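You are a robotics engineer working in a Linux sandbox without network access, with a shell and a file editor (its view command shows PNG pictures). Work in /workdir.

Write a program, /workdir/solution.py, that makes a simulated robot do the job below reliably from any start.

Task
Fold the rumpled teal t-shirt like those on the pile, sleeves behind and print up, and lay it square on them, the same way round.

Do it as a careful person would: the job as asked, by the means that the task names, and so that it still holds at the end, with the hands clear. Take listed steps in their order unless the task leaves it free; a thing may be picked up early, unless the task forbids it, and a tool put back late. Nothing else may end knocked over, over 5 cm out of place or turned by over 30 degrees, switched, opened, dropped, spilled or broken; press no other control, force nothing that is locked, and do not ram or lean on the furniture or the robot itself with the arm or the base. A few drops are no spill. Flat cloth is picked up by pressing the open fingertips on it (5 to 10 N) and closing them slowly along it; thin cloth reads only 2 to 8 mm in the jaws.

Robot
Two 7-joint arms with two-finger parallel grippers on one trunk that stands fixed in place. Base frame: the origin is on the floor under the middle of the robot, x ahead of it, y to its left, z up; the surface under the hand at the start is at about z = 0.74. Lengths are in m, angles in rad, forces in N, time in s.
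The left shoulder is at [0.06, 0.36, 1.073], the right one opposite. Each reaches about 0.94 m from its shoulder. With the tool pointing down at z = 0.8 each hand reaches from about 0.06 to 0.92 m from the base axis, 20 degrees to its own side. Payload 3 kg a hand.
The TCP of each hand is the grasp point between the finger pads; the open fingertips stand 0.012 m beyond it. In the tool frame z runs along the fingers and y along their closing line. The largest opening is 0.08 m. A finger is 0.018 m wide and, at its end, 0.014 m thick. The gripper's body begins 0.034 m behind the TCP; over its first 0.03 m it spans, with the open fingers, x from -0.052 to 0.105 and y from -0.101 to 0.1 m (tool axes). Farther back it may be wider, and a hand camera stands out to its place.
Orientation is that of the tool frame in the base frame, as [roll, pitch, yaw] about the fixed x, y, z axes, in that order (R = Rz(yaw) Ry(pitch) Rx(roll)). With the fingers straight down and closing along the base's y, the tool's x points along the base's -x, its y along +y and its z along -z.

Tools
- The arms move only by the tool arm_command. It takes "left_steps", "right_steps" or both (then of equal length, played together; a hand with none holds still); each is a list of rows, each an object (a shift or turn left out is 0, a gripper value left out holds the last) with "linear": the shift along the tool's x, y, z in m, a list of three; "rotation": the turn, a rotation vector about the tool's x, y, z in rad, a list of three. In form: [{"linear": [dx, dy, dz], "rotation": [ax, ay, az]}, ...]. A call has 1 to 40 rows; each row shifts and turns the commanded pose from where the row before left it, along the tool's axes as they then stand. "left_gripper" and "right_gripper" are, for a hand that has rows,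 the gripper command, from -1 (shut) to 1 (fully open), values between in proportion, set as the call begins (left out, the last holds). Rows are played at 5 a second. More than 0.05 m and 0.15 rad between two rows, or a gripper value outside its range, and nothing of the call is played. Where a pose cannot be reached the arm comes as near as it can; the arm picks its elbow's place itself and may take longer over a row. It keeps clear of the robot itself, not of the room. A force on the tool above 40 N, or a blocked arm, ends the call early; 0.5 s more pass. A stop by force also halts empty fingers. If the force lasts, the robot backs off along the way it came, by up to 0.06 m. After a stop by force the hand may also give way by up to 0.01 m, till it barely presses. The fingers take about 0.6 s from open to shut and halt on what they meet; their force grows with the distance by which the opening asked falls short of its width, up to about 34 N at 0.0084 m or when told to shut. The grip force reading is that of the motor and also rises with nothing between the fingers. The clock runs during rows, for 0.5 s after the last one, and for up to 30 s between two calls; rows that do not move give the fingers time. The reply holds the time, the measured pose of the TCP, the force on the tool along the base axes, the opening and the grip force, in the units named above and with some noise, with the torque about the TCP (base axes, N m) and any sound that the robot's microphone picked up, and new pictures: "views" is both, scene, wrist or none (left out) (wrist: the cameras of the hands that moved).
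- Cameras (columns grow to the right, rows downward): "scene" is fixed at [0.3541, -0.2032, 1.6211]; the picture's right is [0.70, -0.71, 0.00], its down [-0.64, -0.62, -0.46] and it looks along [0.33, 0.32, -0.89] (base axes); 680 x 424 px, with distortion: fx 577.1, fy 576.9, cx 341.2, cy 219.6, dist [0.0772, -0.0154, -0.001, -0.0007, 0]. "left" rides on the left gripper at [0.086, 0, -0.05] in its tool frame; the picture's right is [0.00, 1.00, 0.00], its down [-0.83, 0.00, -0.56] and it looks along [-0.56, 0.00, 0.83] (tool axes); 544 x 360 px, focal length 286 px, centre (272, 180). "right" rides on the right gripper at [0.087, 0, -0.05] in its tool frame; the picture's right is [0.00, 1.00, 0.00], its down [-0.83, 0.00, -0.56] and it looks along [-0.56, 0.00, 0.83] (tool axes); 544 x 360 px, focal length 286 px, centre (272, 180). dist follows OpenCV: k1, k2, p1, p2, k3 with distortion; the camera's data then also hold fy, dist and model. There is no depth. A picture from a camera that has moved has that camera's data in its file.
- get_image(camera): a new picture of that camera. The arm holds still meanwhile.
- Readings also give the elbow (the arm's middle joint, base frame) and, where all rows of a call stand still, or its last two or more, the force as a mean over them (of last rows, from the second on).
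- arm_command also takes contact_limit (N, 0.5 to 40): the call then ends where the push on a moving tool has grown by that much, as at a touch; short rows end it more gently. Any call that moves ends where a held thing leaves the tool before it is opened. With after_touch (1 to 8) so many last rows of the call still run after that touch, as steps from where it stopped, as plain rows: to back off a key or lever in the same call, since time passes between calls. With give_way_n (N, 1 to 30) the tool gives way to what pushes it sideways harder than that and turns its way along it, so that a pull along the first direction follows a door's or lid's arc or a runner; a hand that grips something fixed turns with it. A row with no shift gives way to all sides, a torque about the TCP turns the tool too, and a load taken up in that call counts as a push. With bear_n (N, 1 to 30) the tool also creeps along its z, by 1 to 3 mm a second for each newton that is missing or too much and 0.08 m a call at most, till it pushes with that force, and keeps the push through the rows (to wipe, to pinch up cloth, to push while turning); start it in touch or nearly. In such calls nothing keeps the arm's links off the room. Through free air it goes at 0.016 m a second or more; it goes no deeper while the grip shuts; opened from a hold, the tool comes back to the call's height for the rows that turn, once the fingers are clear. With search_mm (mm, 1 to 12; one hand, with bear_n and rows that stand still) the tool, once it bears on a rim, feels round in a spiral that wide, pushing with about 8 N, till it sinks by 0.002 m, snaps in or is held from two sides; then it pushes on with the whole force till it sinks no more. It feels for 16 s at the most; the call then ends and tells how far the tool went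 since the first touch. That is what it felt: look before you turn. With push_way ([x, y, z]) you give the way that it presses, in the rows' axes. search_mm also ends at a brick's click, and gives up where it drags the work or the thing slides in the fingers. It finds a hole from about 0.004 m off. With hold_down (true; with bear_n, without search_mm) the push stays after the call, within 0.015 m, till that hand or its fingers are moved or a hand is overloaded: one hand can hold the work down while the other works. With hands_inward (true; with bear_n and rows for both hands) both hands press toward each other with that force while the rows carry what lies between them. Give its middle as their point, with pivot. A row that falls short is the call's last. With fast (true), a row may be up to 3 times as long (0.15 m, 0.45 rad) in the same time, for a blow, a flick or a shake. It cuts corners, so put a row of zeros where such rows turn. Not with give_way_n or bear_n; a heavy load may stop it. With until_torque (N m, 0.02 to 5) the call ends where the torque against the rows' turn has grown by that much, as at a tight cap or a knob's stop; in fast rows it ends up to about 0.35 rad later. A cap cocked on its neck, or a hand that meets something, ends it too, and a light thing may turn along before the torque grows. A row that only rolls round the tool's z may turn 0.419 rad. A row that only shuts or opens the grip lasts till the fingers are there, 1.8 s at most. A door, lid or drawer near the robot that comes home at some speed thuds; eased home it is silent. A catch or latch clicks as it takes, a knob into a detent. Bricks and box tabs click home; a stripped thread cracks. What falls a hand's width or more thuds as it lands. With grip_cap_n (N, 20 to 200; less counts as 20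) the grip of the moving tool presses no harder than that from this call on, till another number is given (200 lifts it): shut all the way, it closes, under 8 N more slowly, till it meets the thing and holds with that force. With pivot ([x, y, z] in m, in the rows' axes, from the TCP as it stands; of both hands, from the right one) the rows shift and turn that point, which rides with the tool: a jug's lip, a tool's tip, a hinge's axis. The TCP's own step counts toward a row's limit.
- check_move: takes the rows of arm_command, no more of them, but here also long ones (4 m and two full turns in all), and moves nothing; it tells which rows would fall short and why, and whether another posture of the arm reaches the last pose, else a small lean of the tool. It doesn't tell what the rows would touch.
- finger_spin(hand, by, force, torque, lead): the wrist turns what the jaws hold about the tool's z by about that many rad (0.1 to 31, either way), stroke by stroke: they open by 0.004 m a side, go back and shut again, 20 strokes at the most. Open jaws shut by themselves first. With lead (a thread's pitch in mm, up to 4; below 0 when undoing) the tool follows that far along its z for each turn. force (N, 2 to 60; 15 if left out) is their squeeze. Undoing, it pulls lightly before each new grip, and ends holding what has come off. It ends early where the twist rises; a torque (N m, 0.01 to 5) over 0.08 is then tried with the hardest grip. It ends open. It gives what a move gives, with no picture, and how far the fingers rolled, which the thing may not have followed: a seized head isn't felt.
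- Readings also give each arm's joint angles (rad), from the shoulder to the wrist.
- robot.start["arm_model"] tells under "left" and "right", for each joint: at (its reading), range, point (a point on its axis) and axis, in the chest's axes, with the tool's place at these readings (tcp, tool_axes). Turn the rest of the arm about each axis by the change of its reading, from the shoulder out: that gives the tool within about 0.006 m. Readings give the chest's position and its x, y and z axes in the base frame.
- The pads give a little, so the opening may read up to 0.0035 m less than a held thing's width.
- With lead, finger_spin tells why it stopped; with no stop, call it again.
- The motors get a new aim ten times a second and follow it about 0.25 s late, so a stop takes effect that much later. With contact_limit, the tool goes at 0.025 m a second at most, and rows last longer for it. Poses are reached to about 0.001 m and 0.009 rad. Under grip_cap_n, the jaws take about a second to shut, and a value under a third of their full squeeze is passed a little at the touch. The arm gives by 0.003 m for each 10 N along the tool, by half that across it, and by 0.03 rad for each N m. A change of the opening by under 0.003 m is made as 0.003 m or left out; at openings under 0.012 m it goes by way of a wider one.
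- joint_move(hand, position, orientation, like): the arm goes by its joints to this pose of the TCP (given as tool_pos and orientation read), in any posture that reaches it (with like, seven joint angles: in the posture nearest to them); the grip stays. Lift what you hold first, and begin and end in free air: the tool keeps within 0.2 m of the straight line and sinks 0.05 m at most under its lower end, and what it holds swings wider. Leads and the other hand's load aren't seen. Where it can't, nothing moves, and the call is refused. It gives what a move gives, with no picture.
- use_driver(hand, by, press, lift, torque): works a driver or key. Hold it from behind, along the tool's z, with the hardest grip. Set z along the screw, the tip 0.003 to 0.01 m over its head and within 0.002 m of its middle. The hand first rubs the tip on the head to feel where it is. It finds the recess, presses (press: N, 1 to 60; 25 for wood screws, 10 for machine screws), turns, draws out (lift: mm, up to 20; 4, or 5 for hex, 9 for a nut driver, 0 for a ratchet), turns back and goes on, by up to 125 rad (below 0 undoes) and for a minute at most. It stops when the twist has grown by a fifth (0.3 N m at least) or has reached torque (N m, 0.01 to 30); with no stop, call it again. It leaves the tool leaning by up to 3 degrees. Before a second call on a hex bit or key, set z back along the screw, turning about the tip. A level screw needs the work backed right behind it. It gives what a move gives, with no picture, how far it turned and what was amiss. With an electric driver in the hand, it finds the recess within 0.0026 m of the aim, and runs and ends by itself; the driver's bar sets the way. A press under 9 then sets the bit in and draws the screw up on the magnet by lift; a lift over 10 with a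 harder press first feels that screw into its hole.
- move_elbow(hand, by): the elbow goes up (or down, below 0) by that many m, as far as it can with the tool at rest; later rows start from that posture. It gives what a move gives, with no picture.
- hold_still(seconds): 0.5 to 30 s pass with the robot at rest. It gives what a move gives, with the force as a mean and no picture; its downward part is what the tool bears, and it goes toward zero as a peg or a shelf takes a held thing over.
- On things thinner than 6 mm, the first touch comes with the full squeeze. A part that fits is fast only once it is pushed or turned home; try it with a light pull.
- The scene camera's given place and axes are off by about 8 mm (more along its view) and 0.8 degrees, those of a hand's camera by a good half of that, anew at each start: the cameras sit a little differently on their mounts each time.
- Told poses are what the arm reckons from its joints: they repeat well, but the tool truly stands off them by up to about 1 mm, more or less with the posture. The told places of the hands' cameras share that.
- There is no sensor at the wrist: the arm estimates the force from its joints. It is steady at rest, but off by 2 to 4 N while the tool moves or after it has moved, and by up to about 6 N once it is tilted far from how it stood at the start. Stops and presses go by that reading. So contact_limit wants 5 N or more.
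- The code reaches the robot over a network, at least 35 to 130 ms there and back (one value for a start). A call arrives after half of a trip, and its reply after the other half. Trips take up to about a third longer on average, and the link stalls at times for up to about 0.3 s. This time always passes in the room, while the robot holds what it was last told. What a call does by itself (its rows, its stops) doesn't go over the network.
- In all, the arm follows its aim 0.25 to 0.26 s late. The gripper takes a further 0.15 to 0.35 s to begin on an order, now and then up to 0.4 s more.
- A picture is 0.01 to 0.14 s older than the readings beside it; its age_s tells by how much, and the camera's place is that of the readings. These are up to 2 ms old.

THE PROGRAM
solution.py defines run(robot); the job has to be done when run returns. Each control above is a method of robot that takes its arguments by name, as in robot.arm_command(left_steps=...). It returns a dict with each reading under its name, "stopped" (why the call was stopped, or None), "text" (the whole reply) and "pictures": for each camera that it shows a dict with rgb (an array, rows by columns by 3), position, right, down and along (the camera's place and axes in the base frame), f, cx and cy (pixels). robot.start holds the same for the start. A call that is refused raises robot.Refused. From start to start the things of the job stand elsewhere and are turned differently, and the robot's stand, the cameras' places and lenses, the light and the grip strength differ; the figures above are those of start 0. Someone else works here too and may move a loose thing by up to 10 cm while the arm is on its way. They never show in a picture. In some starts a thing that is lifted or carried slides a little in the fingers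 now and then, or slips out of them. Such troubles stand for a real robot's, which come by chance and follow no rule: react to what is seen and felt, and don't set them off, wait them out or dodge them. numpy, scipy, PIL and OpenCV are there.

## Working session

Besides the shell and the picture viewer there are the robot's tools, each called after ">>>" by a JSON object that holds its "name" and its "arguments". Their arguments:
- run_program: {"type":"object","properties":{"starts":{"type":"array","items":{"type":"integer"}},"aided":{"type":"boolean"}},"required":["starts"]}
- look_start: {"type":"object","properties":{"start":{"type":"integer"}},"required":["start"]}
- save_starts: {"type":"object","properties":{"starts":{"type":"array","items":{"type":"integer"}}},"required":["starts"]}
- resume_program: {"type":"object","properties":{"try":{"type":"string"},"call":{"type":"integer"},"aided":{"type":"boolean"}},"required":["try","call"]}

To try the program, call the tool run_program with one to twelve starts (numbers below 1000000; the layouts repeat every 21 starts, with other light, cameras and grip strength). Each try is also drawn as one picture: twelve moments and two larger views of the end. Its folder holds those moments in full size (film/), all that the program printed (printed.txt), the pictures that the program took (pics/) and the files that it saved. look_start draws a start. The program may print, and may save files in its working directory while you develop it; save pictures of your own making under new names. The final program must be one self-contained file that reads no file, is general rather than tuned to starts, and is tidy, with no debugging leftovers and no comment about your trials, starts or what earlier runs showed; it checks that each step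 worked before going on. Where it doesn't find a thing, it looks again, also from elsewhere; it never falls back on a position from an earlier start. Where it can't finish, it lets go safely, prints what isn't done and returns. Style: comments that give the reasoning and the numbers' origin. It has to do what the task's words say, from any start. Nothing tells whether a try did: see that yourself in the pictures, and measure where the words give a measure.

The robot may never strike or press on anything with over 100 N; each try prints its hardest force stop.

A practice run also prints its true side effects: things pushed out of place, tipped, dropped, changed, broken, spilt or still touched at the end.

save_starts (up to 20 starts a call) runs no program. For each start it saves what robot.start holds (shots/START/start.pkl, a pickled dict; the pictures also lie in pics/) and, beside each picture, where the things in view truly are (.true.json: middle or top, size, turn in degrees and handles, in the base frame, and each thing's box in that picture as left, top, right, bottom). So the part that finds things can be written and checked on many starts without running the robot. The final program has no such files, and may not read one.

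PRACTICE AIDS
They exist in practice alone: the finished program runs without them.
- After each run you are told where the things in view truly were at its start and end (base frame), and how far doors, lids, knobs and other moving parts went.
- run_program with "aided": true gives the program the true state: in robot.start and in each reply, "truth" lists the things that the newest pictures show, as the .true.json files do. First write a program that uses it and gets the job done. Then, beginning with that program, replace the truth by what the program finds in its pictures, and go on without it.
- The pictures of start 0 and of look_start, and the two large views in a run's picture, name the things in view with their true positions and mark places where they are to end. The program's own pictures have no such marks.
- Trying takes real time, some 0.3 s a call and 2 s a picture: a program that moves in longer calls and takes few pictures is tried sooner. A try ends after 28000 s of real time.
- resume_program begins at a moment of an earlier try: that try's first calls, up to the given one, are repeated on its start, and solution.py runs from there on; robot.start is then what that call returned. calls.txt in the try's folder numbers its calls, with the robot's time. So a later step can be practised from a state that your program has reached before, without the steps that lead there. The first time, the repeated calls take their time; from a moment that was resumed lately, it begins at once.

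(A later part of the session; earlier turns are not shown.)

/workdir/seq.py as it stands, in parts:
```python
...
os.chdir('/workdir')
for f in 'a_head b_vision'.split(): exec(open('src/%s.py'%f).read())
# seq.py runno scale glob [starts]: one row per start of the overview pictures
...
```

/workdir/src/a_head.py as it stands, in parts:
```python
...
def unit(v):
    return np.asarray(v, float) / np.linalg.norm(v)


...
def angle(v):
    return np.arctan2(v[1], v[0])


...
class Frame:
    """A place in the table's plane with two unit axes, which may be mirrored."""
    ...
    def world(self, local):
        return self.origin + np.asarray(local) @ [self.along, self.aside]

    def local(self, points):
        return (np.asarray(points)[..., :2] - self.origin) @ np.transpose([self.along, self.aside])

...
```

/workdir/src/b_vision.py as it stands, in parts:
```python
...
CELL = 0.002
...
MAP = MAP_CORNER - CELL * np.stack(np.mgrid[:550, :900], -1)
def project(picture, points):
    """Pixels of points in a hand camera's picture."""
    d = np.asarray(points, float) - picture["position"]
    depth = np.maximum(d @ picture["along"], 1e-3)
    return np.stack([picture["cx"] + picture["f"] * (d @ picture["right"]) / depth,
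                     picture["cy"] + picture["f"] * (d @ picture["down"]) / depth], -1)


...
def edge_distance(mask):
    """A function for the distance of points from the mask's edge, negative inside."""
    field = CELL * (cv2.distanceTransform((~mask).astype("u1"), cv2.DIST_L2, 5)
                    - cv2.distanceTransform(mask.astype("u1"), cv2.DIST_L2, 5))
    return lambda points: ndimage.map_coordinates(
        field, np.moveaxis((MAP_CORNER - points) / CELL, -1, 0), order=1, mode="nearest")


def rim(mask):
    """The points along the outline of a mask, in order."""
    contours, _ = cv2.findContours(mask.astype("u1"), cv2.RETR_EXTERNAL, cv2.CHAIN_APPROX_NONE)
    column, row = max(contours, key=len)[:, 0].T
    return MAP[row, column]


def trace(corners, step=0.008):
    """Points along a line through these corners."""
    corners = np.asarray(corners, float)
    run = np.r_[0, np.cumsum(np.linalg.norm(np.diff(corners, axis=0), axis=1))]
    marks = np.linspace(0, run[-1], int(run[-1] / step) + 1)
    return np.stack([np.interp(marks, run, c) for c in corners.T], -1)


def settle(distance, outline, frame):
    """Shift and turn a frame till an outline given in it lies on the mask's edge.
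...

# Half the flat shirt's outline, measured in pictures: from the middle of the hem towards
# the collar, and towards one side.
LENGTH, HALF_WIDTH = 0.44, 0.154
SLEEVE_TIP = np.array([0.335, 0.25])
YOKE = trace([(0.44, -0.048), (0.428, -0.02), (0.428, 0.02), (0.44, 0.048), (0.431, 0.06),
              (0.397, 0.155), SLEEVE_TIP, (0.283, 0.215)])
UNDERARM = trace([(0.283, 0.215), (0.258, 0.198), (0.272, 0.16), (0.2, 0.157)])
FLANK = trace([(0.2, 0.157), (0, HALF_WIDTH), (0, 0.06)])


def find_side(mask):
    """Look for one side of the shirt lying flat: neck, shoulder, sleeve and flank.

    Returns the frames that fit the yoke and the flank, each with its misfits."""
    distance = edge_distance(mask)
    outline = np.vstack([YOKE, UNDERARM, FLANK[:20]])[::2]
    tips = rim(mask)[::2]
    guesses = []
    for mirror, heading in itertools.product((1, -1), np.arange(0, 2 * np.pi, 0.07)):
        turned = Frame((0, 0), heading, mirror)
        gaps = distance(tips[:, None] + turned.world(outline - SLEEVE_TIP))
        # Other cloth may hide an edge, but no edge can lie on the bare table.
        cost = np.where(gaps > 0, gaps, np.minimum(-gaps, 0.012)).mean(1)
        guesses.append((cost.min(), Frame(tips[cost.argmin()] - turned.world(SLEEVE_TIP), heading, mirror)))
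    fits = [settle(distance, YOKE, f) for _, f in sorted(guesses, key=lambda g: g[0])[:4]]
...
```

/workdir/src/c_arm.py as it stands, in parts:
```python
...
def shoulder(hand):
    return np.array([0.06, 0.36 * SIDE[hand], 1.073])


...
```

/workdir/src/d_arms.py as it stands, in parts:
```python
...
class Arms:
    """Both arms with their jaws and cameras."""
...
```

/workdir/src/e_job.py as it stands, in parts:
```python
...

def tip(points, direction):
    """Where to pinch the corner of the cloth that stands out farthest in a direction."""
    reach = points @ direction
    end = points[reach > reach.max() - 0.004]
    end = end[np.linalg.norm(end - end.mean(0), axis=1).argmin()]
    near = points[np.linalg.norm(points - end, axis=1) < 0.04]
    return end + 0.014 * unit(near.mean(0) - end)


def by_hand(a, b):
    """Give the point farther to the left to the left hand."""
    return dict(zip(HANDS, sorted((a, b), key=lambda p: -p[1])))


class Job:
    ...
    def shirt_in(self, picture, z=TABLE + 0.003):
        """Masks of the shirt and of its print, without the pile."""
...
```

View /workdir/m.png

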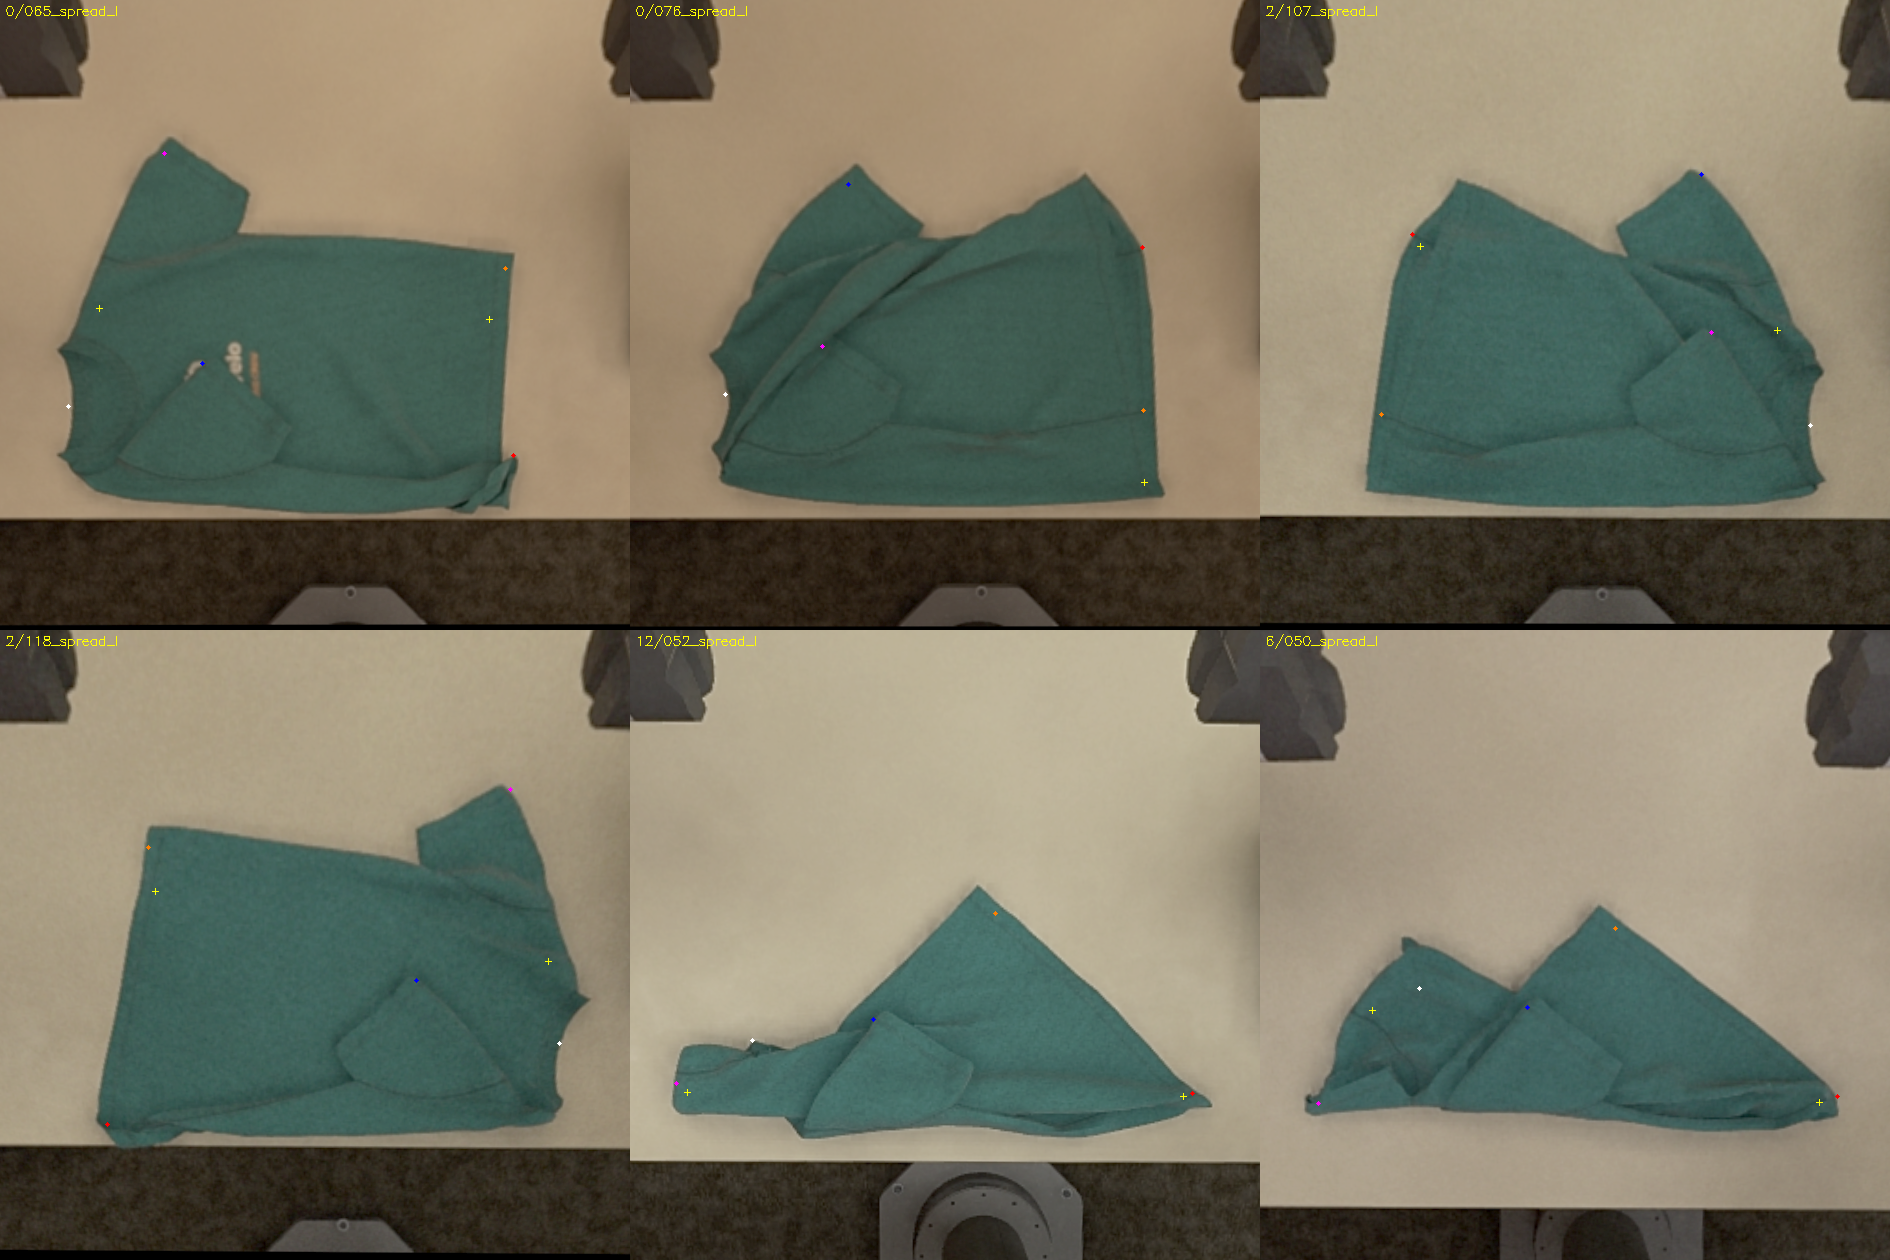

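```bash
cd /workdir; for s in 0 2 3 17 11 12 10 18 1; do echo == $s; grep -B2 -A3 "pose" runs/011_start$s/log.txt | grep -A3 -B3 "" | awk '/set_jaws/{a=b;b=$0} /pinch\/pinch/{p=$0} /lay|fold/{ if(b!=""&&b~/L .* R /){print b; print "     ", $0}; b=""}' | sed -E 's/\[[^]]*\]//g; s/t=[0-9.]*//' | paste - - | cut -c1-150; done
```

```text
== 0
57  pinch/set_jaws L  w4.2 g5 fz2 R  w3.8 g34 fz-0  r50	      58  turn_over/lay L  w3.8 g4 fz-1 R  w3.8 g34 fz0  r38
68  pinch/set_jaws L  w2.2 g34 fz2 R  w2.9 g6 fz2  r45	      69  turn_over/lay L  w2.2 g34 fz2 R  w2.6 g5 fz-2  r29
105  pinch/set_jaws L  w3.8 g5 fz6 R  w3.2 g4 fz10  r64	      106  lay_diagonal/lay L  w2.6 g34 fz-1 R  w2.2 g34 fz-2  r49
116  pinch/set_jaws L  w3.8 g7 fz6 R  w3.8 g10 fz3  r52	      117  turn_over/lay L  w3.2 g5 fz0 R  w3.8 g8 fz-1  r44
== 2
88  pinch/set_jaws L  w4.1 g7 fz9 R  w4.8 g5 fz4  r60	      89  turn_over/lay L  w3.1 g6 fz-0 R  w4.4 g4 fz-2  r37
99  pinch/set_jaws L  w1.7 g23 fz8 R  w3.7 g9 fz6  r57	      100  turn_over/lay L  w1.7 g23 fz1 R  w3.7 g8 fz-3  r38
110  pinch/set_jaws L  w2.4 g22 fz4 R  w4.8 g3 fz6  r54	      111  turn_over/lay L  w2.4 g23 fz-0 R  w4.4 g3 fz-0  r42
121  pinch/set_jaws L  w2.7 g5 fz6 R  w4.4 g4 fz2  r44	      122  turn_over/lay L  w2.4 g5 fz-0 R  w3.7 g3 fz-2  r33
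132  pinch/set_jaws L  w2.4 g23 fz6 R  w3.7 g23 fz3  r20	      133  turn_over/lay L  w2.4 g23 fz-0 R  w3.7 g23 fz-3  r53
== 3
57  pinch/set_jaws L  w3.5 g10 fz9 R  w4.3 g10 fz4  r68	      58  turn_over/lay L  w3.5 g9 fz0 R  w4.3 g9 fz2  r50
94  pinch/set_jaws L  w4.3 g7 fz11 R  w4.3 g6 fz4  r63	      95  turn_over/lay L  w3.9 g6 fz-1 R  w4.3 g5 fz1  r50
105  pinch/set_jaws L  w3.9 g7 fz4 R  w3.5 g7 fz6  r47	      106  turn_over/lay L  w3.5 g6 fz1 R  w3.5 g6 fz2  r43
116  pinch/set_jaws L  w3.9 g9 fz4 R  w3.5 g6 fz7  r42	      117  fold_far_side/fold L  w3.9 g8 fz1 R  w2.3 g44 fz2  r39
118  release/set_jaws L  w30.0 g0 fz1 R  w30.0 g0 fz2  r16	      119  fold_far_side/release L  w30.0 g0 fz-1 R  w30.0 g0 fz-0  r10
126  pinch/set_jaws L  w2.3 g18 fz7 R  w4.7 g11 fz8  r78	      127  half/fold L  w2.3 g16 fz1 R  w4.3 g9 fz2  r108
== 17
66  pinch/set_jaws L  w4.2 g7 fz4 R  w4.2 g6 fz1  r52	      67  turn_over/lay L  w4.2 g7 fz-0 R  w4.0 g6 fz-2  r36
77  pinch/set_jaws L  w4.4 g5 fz11 R  w3.6 g10 fz4  r45	      78  turn_over/lay L  w2.8 g33 fz-2 R  w3.6 g10 fz0  r31
88  pinch/set_jaws L  w2.8 g13 fz4 R  w3.2 g5 fz5  r40	      89  fold_far_side/fold L  w2.8 g12 fz-0 R  w3.0 g4 fz-2  r32
90  release/set_jaws L  w29.8 g0 fz-1 R  w30.0 g0 fz-2  r12	      91  fold_far_side/release L  w29.8 g0 fz0 R  w30.0 g0 fz-2  r8
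== 11
57  pinch/set_jaws L  w3.1 g14 fz9 R  w4.1 g8 fz6  r53	      58  lay_diagonal/lay L  w2.7 g13 fz-2 R  w4.1 g7 fz-0  r54
68  pinch/set_jaws L  w4.4 g4 fz5 R  w4.8 g8 fz5  r53	      69  turn_over/lay L  w3.1 g39 fz-2 R  w4.4 g7 fz1  r38
79  pinch/set_jaws L  w3.4 g38 fz5 R  w2.4 g39 fz4  r18	      80  turn_over/lay L  w3.1 g39 fz-3 R  w2.4 g39 fz2  r32
90  pinch/set_jaws L  w4.1 g7 fz6 R  w5.1 g7 fz7  r36	      91  turn_over/lay L  w4.1 g7 fz-2 R  w5.1 g6 fz1  r31
101  pinch/set_jaws L  w3.4 g8 fz2 R  w3.1 g5 fz6  r48	      102  turn_over/lay L  w3.4 g7 fz-2 R  w1.7 g38 fz1  r41
== 12
55  pinch/set_jaws L  w4.6 g34 fz7 R  w4.6 g9 fz5  r81	      56  lay_diagonal/lay L  w4.3 g34 fz2 R  w4.6 g9 fz1  r54
92  pinch/set_jaws L  w4.6 g9 fz18 R  w4.6 g34 fz9  r83	      93  lay_diagonal/lay L  w4.3 g8 fz0 R  w4.6 g34 fz0  r70
103  pinch/set_jaws L  w4.8 g8 fz11 R  w3.6 g12 fz5  r42	      104  turn_over/lay L  w4.3 g6 fz1 R  w3.6 g11 fz-1  r56
114  pinch/set_jaws L  w3.6 g4 fz8 R  w3.6 g8 fz8  r41	      115  turn_over/lay L  w3.4 g4 fz1 R  w3.4 g7 fz1  r33
== 10
71  pinch/set_jaws L  w4.3 g10 fz4 R  w4.3 g5 fz8  r58	      72  turn_over/lay L  w4.1 g10 fz-0 R  w4.1 g4 fz2  r39
108  pinch/set_jaws L  w4.4 g6 fz4 R  w1.9 g29 fz4  r64	      109  lay_diagonal/lay L  w4.3 g6 fz-1 R  w1.9 g29 fz0  r49
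145  pinch/set_jaws L  w2.0 g29 fz7 R  w4.6 g7 fz6  r48	      146  turn_over/lay L  w2.0 g29 fz-1 R  w4.3 g6 fz-1  r34
== 18
55  pinch/set_jaws L  w4.9 g7 fz5 R  w6.8 g15 fz17  r55	      56  lay_diagonal/lay L  w4.7 g6 fz0 R  w6.5 g13 fz1  r46
66  pinch/set_jaws L  w4.4 g4 fz1 R  w4.2 g4 fz5  r41	      67  turn_over/lay L  w4.4 g4 fz-1 R  w4.2 g5 fz2  r35
103  pinch/set_jaws L  w3.9 g9 fz8 R  w4.4 g3 fz5  r63	      104  lay_diagonal/lay L  w3.6 g8 fz-1 R  w3.1 g34 fz2  r50
114  pinch/set_jaws L  w3.6 g9 fz7 R  w4.2 g6 fz10  r54	      115  turn_over/lay L  w3.6 g8 fz-0 R  w4.2 g7 fz2  r42
== 1
96  pinch/set_jaws L  w4.3 g9 fz8 R  w5.0 g4 fz3  r53	      97  lay_diagonal/lay L  w4.0 g8 fz-0 R  w4.7 g2 fz1  r55
107  pinch/set_jaws L  w4.7 g4 fz10 R  w3.4 g4 fz6  r44	      108  turn_over/lay L  w2.5 g23 fz-1 R  w2.8 g3 fz-1  r35
144  pinch/set_jaws L  w5.3 g23 fz8 R  w3.7 g4 fz5  r47	      145  lay_diagonal/lay L  w5.3 g23 fz1 R  w3.1 g3 fz-0  r35
```

```bash
cd /workdir; cat > masks.py <<'EOF'
import sys,glob,os,pickle
os.chdir('/workdir')
for f in 'a_head b_vision c_arm d_arms e_job'.split(): exec(open('src/%s.py'%f).read())
def load(f):
    D=pickle.load(open(f,'rb'))
    j=Job.__new__(Job);j.arms=Arms.__new__(Arms);j.arms.pile=Frame(*D['pile'])
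    mask,ink=j.shirt_in(D['pic']);return D,mask,ink
def files(pat): return sorted(glob.glob('runs/'+pat+'.pkl'),key=lambda s:(s[5:8],int(s.split('start')[1].split('/')[0].split('_')[0]),s))
def tile(D,mask,draw,txt,sc=0.8):
    c=MAP[mask];c=(c.min(0)+c.max(0))/2;r=CELL/sc;n=int(0.22/r);m=int(0.3/r)
    X,Y=np.meshgrid(c[0]-r*np.arange(-n,n),c[1]-r*np.arange(-m,m),indexing='ij')
    uv=project(D['pic'],np.stack([X,Y,np.full_like(X,0.744)],-1)).astype('f4')
    im=cv2.remap(D['pic']['rgb'],uv[...,0],uv[...,1],cv2.INTER_LINEAR)[...,::-1]
    im=np.ascontiguousarray((255*(im/255.)**0.65).astype('u1'))
    px=lambda q:(int(m+(c[1]-q[1])/r),int(n+(c[0]-q[0])/r))
    for P,col,rad in draw:
        for q in P: cv2.circle(im,px(q),rad,col,-1)
    for i,t in enumerate(txt): cv2.putText(im,t,(3,12+12*i),0,0.38,(0,0,0),1)
    return im
def save(ims,per=8,name='m.png'):
    while len(ims)%per: ims.append(np.zeros_like(ims[0]))
    cv2.imwrite(name,np.vstack([np.hstack(ims[i:i+per]) for i in range(0,len(ims),per)]))
EOF
cat > t1.py <<'EOF'
exec(open('/workdir/masks.py').read())
import time
ims=[]
for f in files('011_*/*spread_l'):
    D,mask,ink=load(f)
    if mask.sum()*CELL**2<0.04: continue
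    t=time.time();(yoke,yg),(flank,fg)=find_side(mask)
    off=np.linalg.norm(flank.world((0, HALF_WIDTH)) - yoke.world((0, HALF_WIDTH)))
    ims.append(tile(D,mask,[(yoke.world(YOKE),(0,0,255),1),(flank.world(FLANK),(255,0,0),1)],[f[14:-13]+' A%.3f i%.0f'%(mask.sum()*CELL**2,ink.sum()),'y%.0f/%.1f f%.0f o%.0f'%(1000*np.abs(yg).max(),1000*np.abs(yg).mean(),1000*np.abs(fg).max(),1000*off)]))
print(time.time()-t,len(ims));save(ims)
EOF
python3 t1.py
```

```text
0.1437523365020752 58
```

View /workdir/m.png

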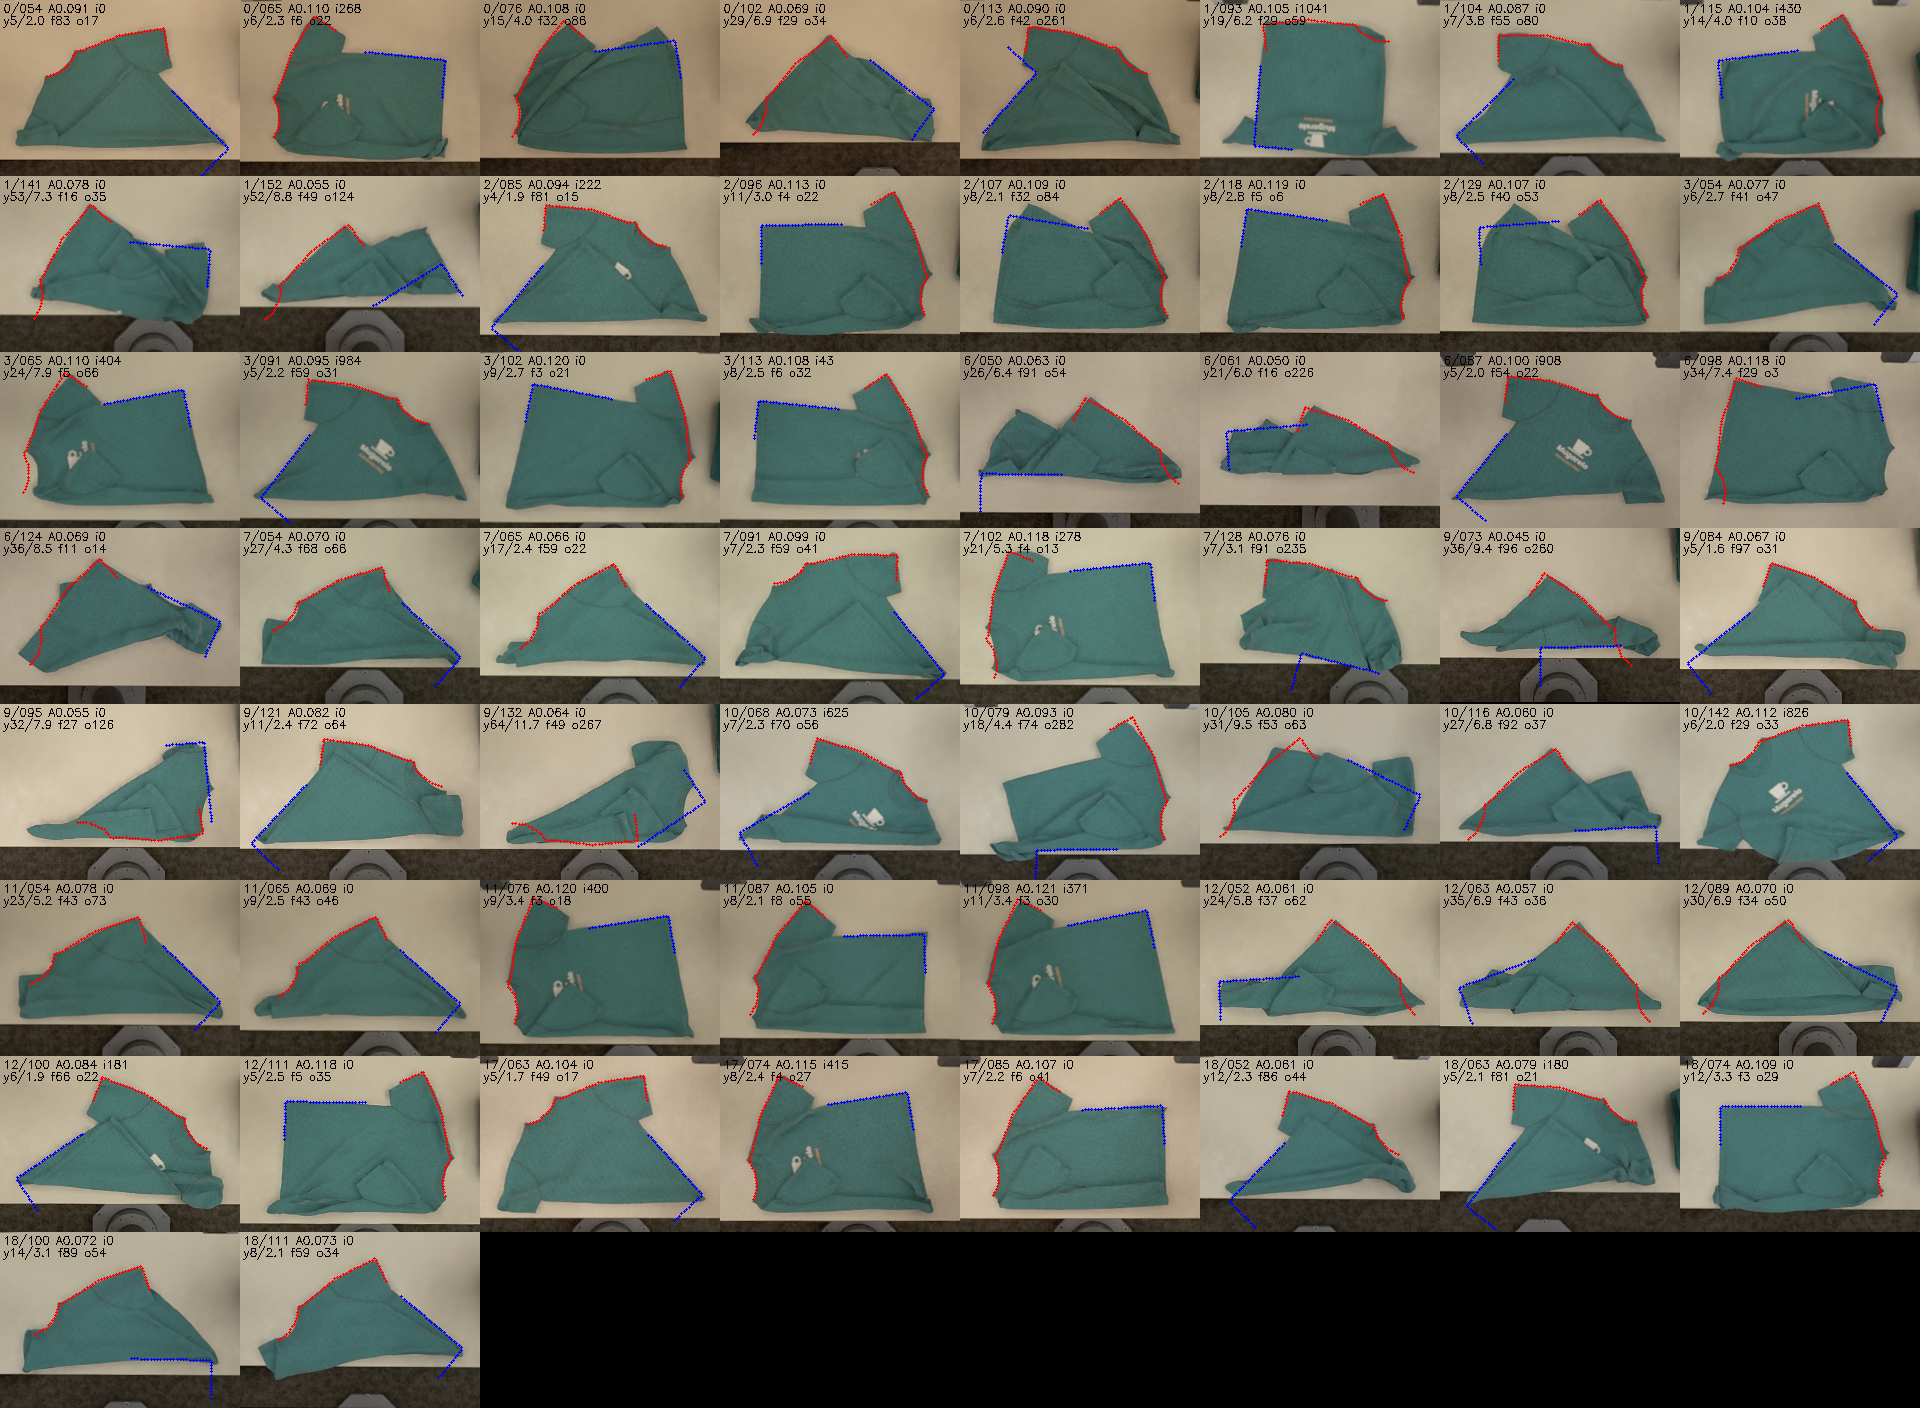

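```bash
cd /workdir; python3 - <<'EOF'
s=open('src/b_vision.py').read()
i=s.index("# Half the flat shirt's outline")
s=s[:i]+'''# Half the flat shirt's outline, measured in pictures: from the middle of the hem towards
# the collar, and towards one side.
LENGTH, HALF_WIDTH = 0.44, 0.154
COLLAR_CORNER, SLEEVE_TIP = np.array([LENGTH, 0.048]), np.array([0.335, 0.25])
NECK = trace([(0.433, -0.035), (0.427, -0.017), (0.427, 0.017), COLLAR_CORNER, (0.431, 0.062), (0.408, 0.125)], 0.005)
SLEEVE = trace([(0.397, 0.155), SLEEVE_TIP, (0.258, 0.198), (0.272, 0.16)])
FLANK = trace([(0.24, 0.157), (0, HALF_WIDTH), (0, 0.03)])


def find_neck(mask):
    """Look for the collar and one shoulder lying flat. Returns the shirt's frame, or None."""
    distance = edge_distance(mask)
    outline = np.vstack([NECK[::2], SLEEVE[::3], FLANK[:30:3]])
    weight = np.where(np.arange(len(outline)) < len(NECK[::2]), 1, 0.2)  # sleeve and flank swing more
    corners = rim(mask)[::2]
    guesses = []
    for mirror, heading in itertools.product((1, -1), np.arange(0, 2 * np.pi, 0.07)):
        turned = Frame((0, 0), heading, mirror)
        gaps = distance(corners[:, None] + turned.world(outline - COLLAR_CORNER))
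        # Other cloth may hide an edge, but no edge can lie on the bare table.
        cost = np.where(gaps > 0, gaps, np.minimum(-gaps, 0.012)) @ weight
        guesses.append((cost.min(), Frame(corners[cost.argmin()] - turned.world(COLLAR_CORNER), heading, mirror)))
    return settle(distance, NECK, min(guesses, key=lambda g: g[0])[1])
'''
open('src/b_vision.py','w').write(s)
EOF
cat > t1.py <<'EOF'
exec(open('/workdir/masks.py').read())
import time
ims=[]
for f in files('011_*/*spread_l'):
    D,mask,ink=load(f)
    if mask.sum()*CELL**2<0.04: continue
    t=time.time();yoke,yg=find_neck(mask)
    hem=tip(MAP[mask],unit(yoke.aside-1.2*yoke.along));sh=yoke.world((0.403,0.09))
    col=yoke.world((0.427,0));a=angle(col-hem)+yoke.mirror*np.arctan2(0.143,0.416)
    F=Frame((0,0),a,yoke.mirror);F=Frame(hem-F.world((0.011,0.143)),a,yoke.mirror)
    flank,fg=settle(edge_distance(mask),FLANK,F)
    ims.append(tile(D,mask,[(yoke.world(NECK),(0,0,255),1),(flank.world(FLANK),(255,0,0),1),([hem,sh],(0,255,255),2)],[f[14:-13]+' A%.3f i%.0f'%(mask.sum()*CELL**2,ink.sum()),'y%.1f/%.1f f%.0f d%.0f'%(1000*np.abs(yg).max(),1000*np.abs(yg).mean(),1000*np.abs(fg).max(),1000*np.linalg.norm(hem-sh))+' %.0f,%.0f'%tuple(1000*flank.local(col))]))
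print(time.time()-t,len(ims));save(ims)
EOF
python3 t1.py
```

```text
0.12310791015625 58
```

View /workdir/m.png

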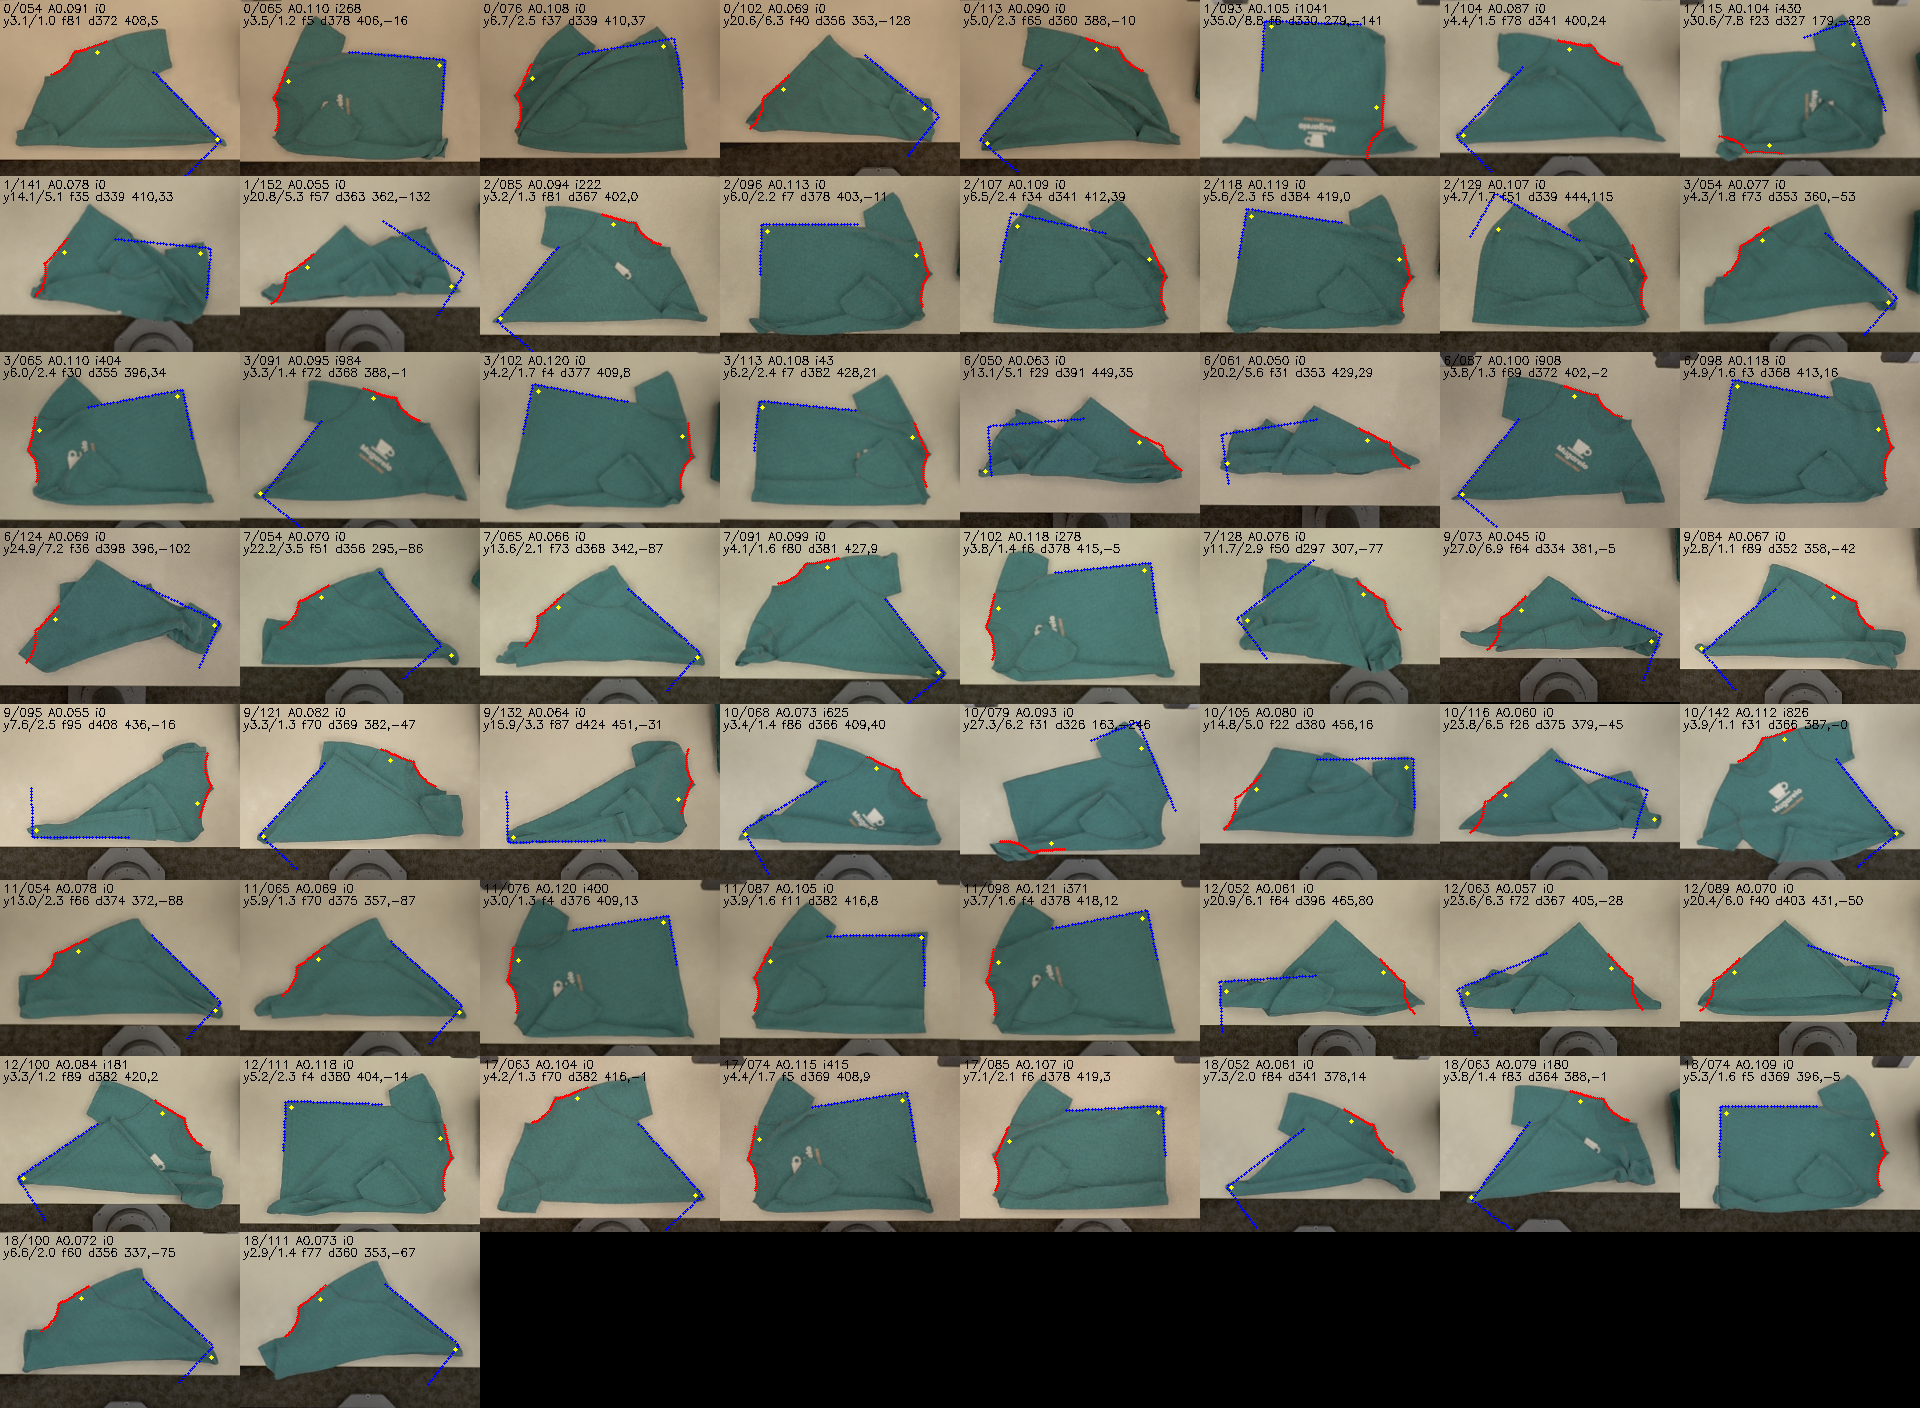

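```bash
cd /workdir; python3 - <<'EOF'
s=open('src/b_vision.py').read()
i=s.index("    return settle(distance, NECK, min(guesses")
s=s[:i]+'''    fits = [settle(distance, NECK, frame) for _, frame in sorted(guesses, key=lambda g: g[0])[:16]]
    # A real neck fits to 2.5 mm on average, other corners to 5 mm at best.
    frames = [frame for frame, gaps in fits if np.abs(gaps).mean() < 0.0037]
    return min(frames, key=lambda f: np.maximum(distance(f.world(SLEEVE)), 0).mean(), default=None)


def tip(points, direction):
    """Where to pinch the corner of the cloth that stands out farthest in a direction."""
    reach = points @ direction
    end = points[reach > reach.max() - 0.004]
    end = end[np.linalg.norm(end - end.mean(0), axis=1).argmin()]
    near = points[np.linalg.norm(points - end, axis=1) < 0.04]
    return end + 0.016 * unit(near.mean(0) - end)


def hem_corner(mask, neck):
    """Where to pinch the hem corner on the side of that shoulder."""
    return tip(MAP[mask], unit(neck.aside - 1.2 * neck.along))


def flat_side(mask, neck):
    """The shirt's frame if that whole side lies flat from collar to hem, else None."""
    collar, corner = neck.world((0.427, 0)), hem_corner(mask, neck)
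    turned = Frame((0, 0), angle(collar - corner) + neck.mirror * np.arctan2(0.143, 0.416), neck.mirror)
    guess = Frame(corner - turned.world((0.011, 0.143)), turned.heading, neck.mirror)
    flank, gaps = settle(edge_distance(mask), FLANK, guess)
    # The knit shears a little as it is laid; a pleat moves the collar by 35 mm or more.
    if np.abs(gaps).max() > 0.012 or np.linalg.norm(flank.local(collar) - (0.415, 0)) > 0.03:
        return None
    return Frame(flank.origin, angle(collar - flank.origin), neck.mirror)
'''
s=s.replace("FLANK = trace([(0.24, 0.157)","FLANK = trace([(0.21, 0.157)").replace("FLANK[:30:3]","FLANK[:27:3]")
open('src/b_vision.py','w').write(s)
s=open('src/e_job.py').read()
i=s.index("def tip(");j=s.index("def by_hand")
s=s[:i]+s[j:]
open('src/e_job.py','w').write(s)
EOF
cat > t1.py <<'EOF'
exec(open('/workdir/masks.py').read())
import time
ims=[]
for f in files(sys.argv[1]):
    D,mask,ink=load(f)
    t=time.time();neck=find_neck(mask);dr=[];txt=[f[14:-13]+' A%.3f i%.0f'%(mask.sum()*CELL**2,ink.sum())]
    if neck:
        hem=hem_corner(mask,neck);sh=neck.world((0.403,0.09));F=flat_side(mask,neck)
        dr=[(neck.world(NECK),(0,0,255),1),([hem,sh],(0,255,255),2)];txt.append('d%.0f'%(1000*np.linalg.norm(hem-sh)))
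        if F: dr.append((F.world(FLANK),(255,0,0),1))
    ims.append(tile(D,mask,dr,txt))
print(time.time()-t,len(ims));save(ims)
EOF
python3 t1.py '011_*/*spread_l'
```

```text
0.2112255096435547 76
```

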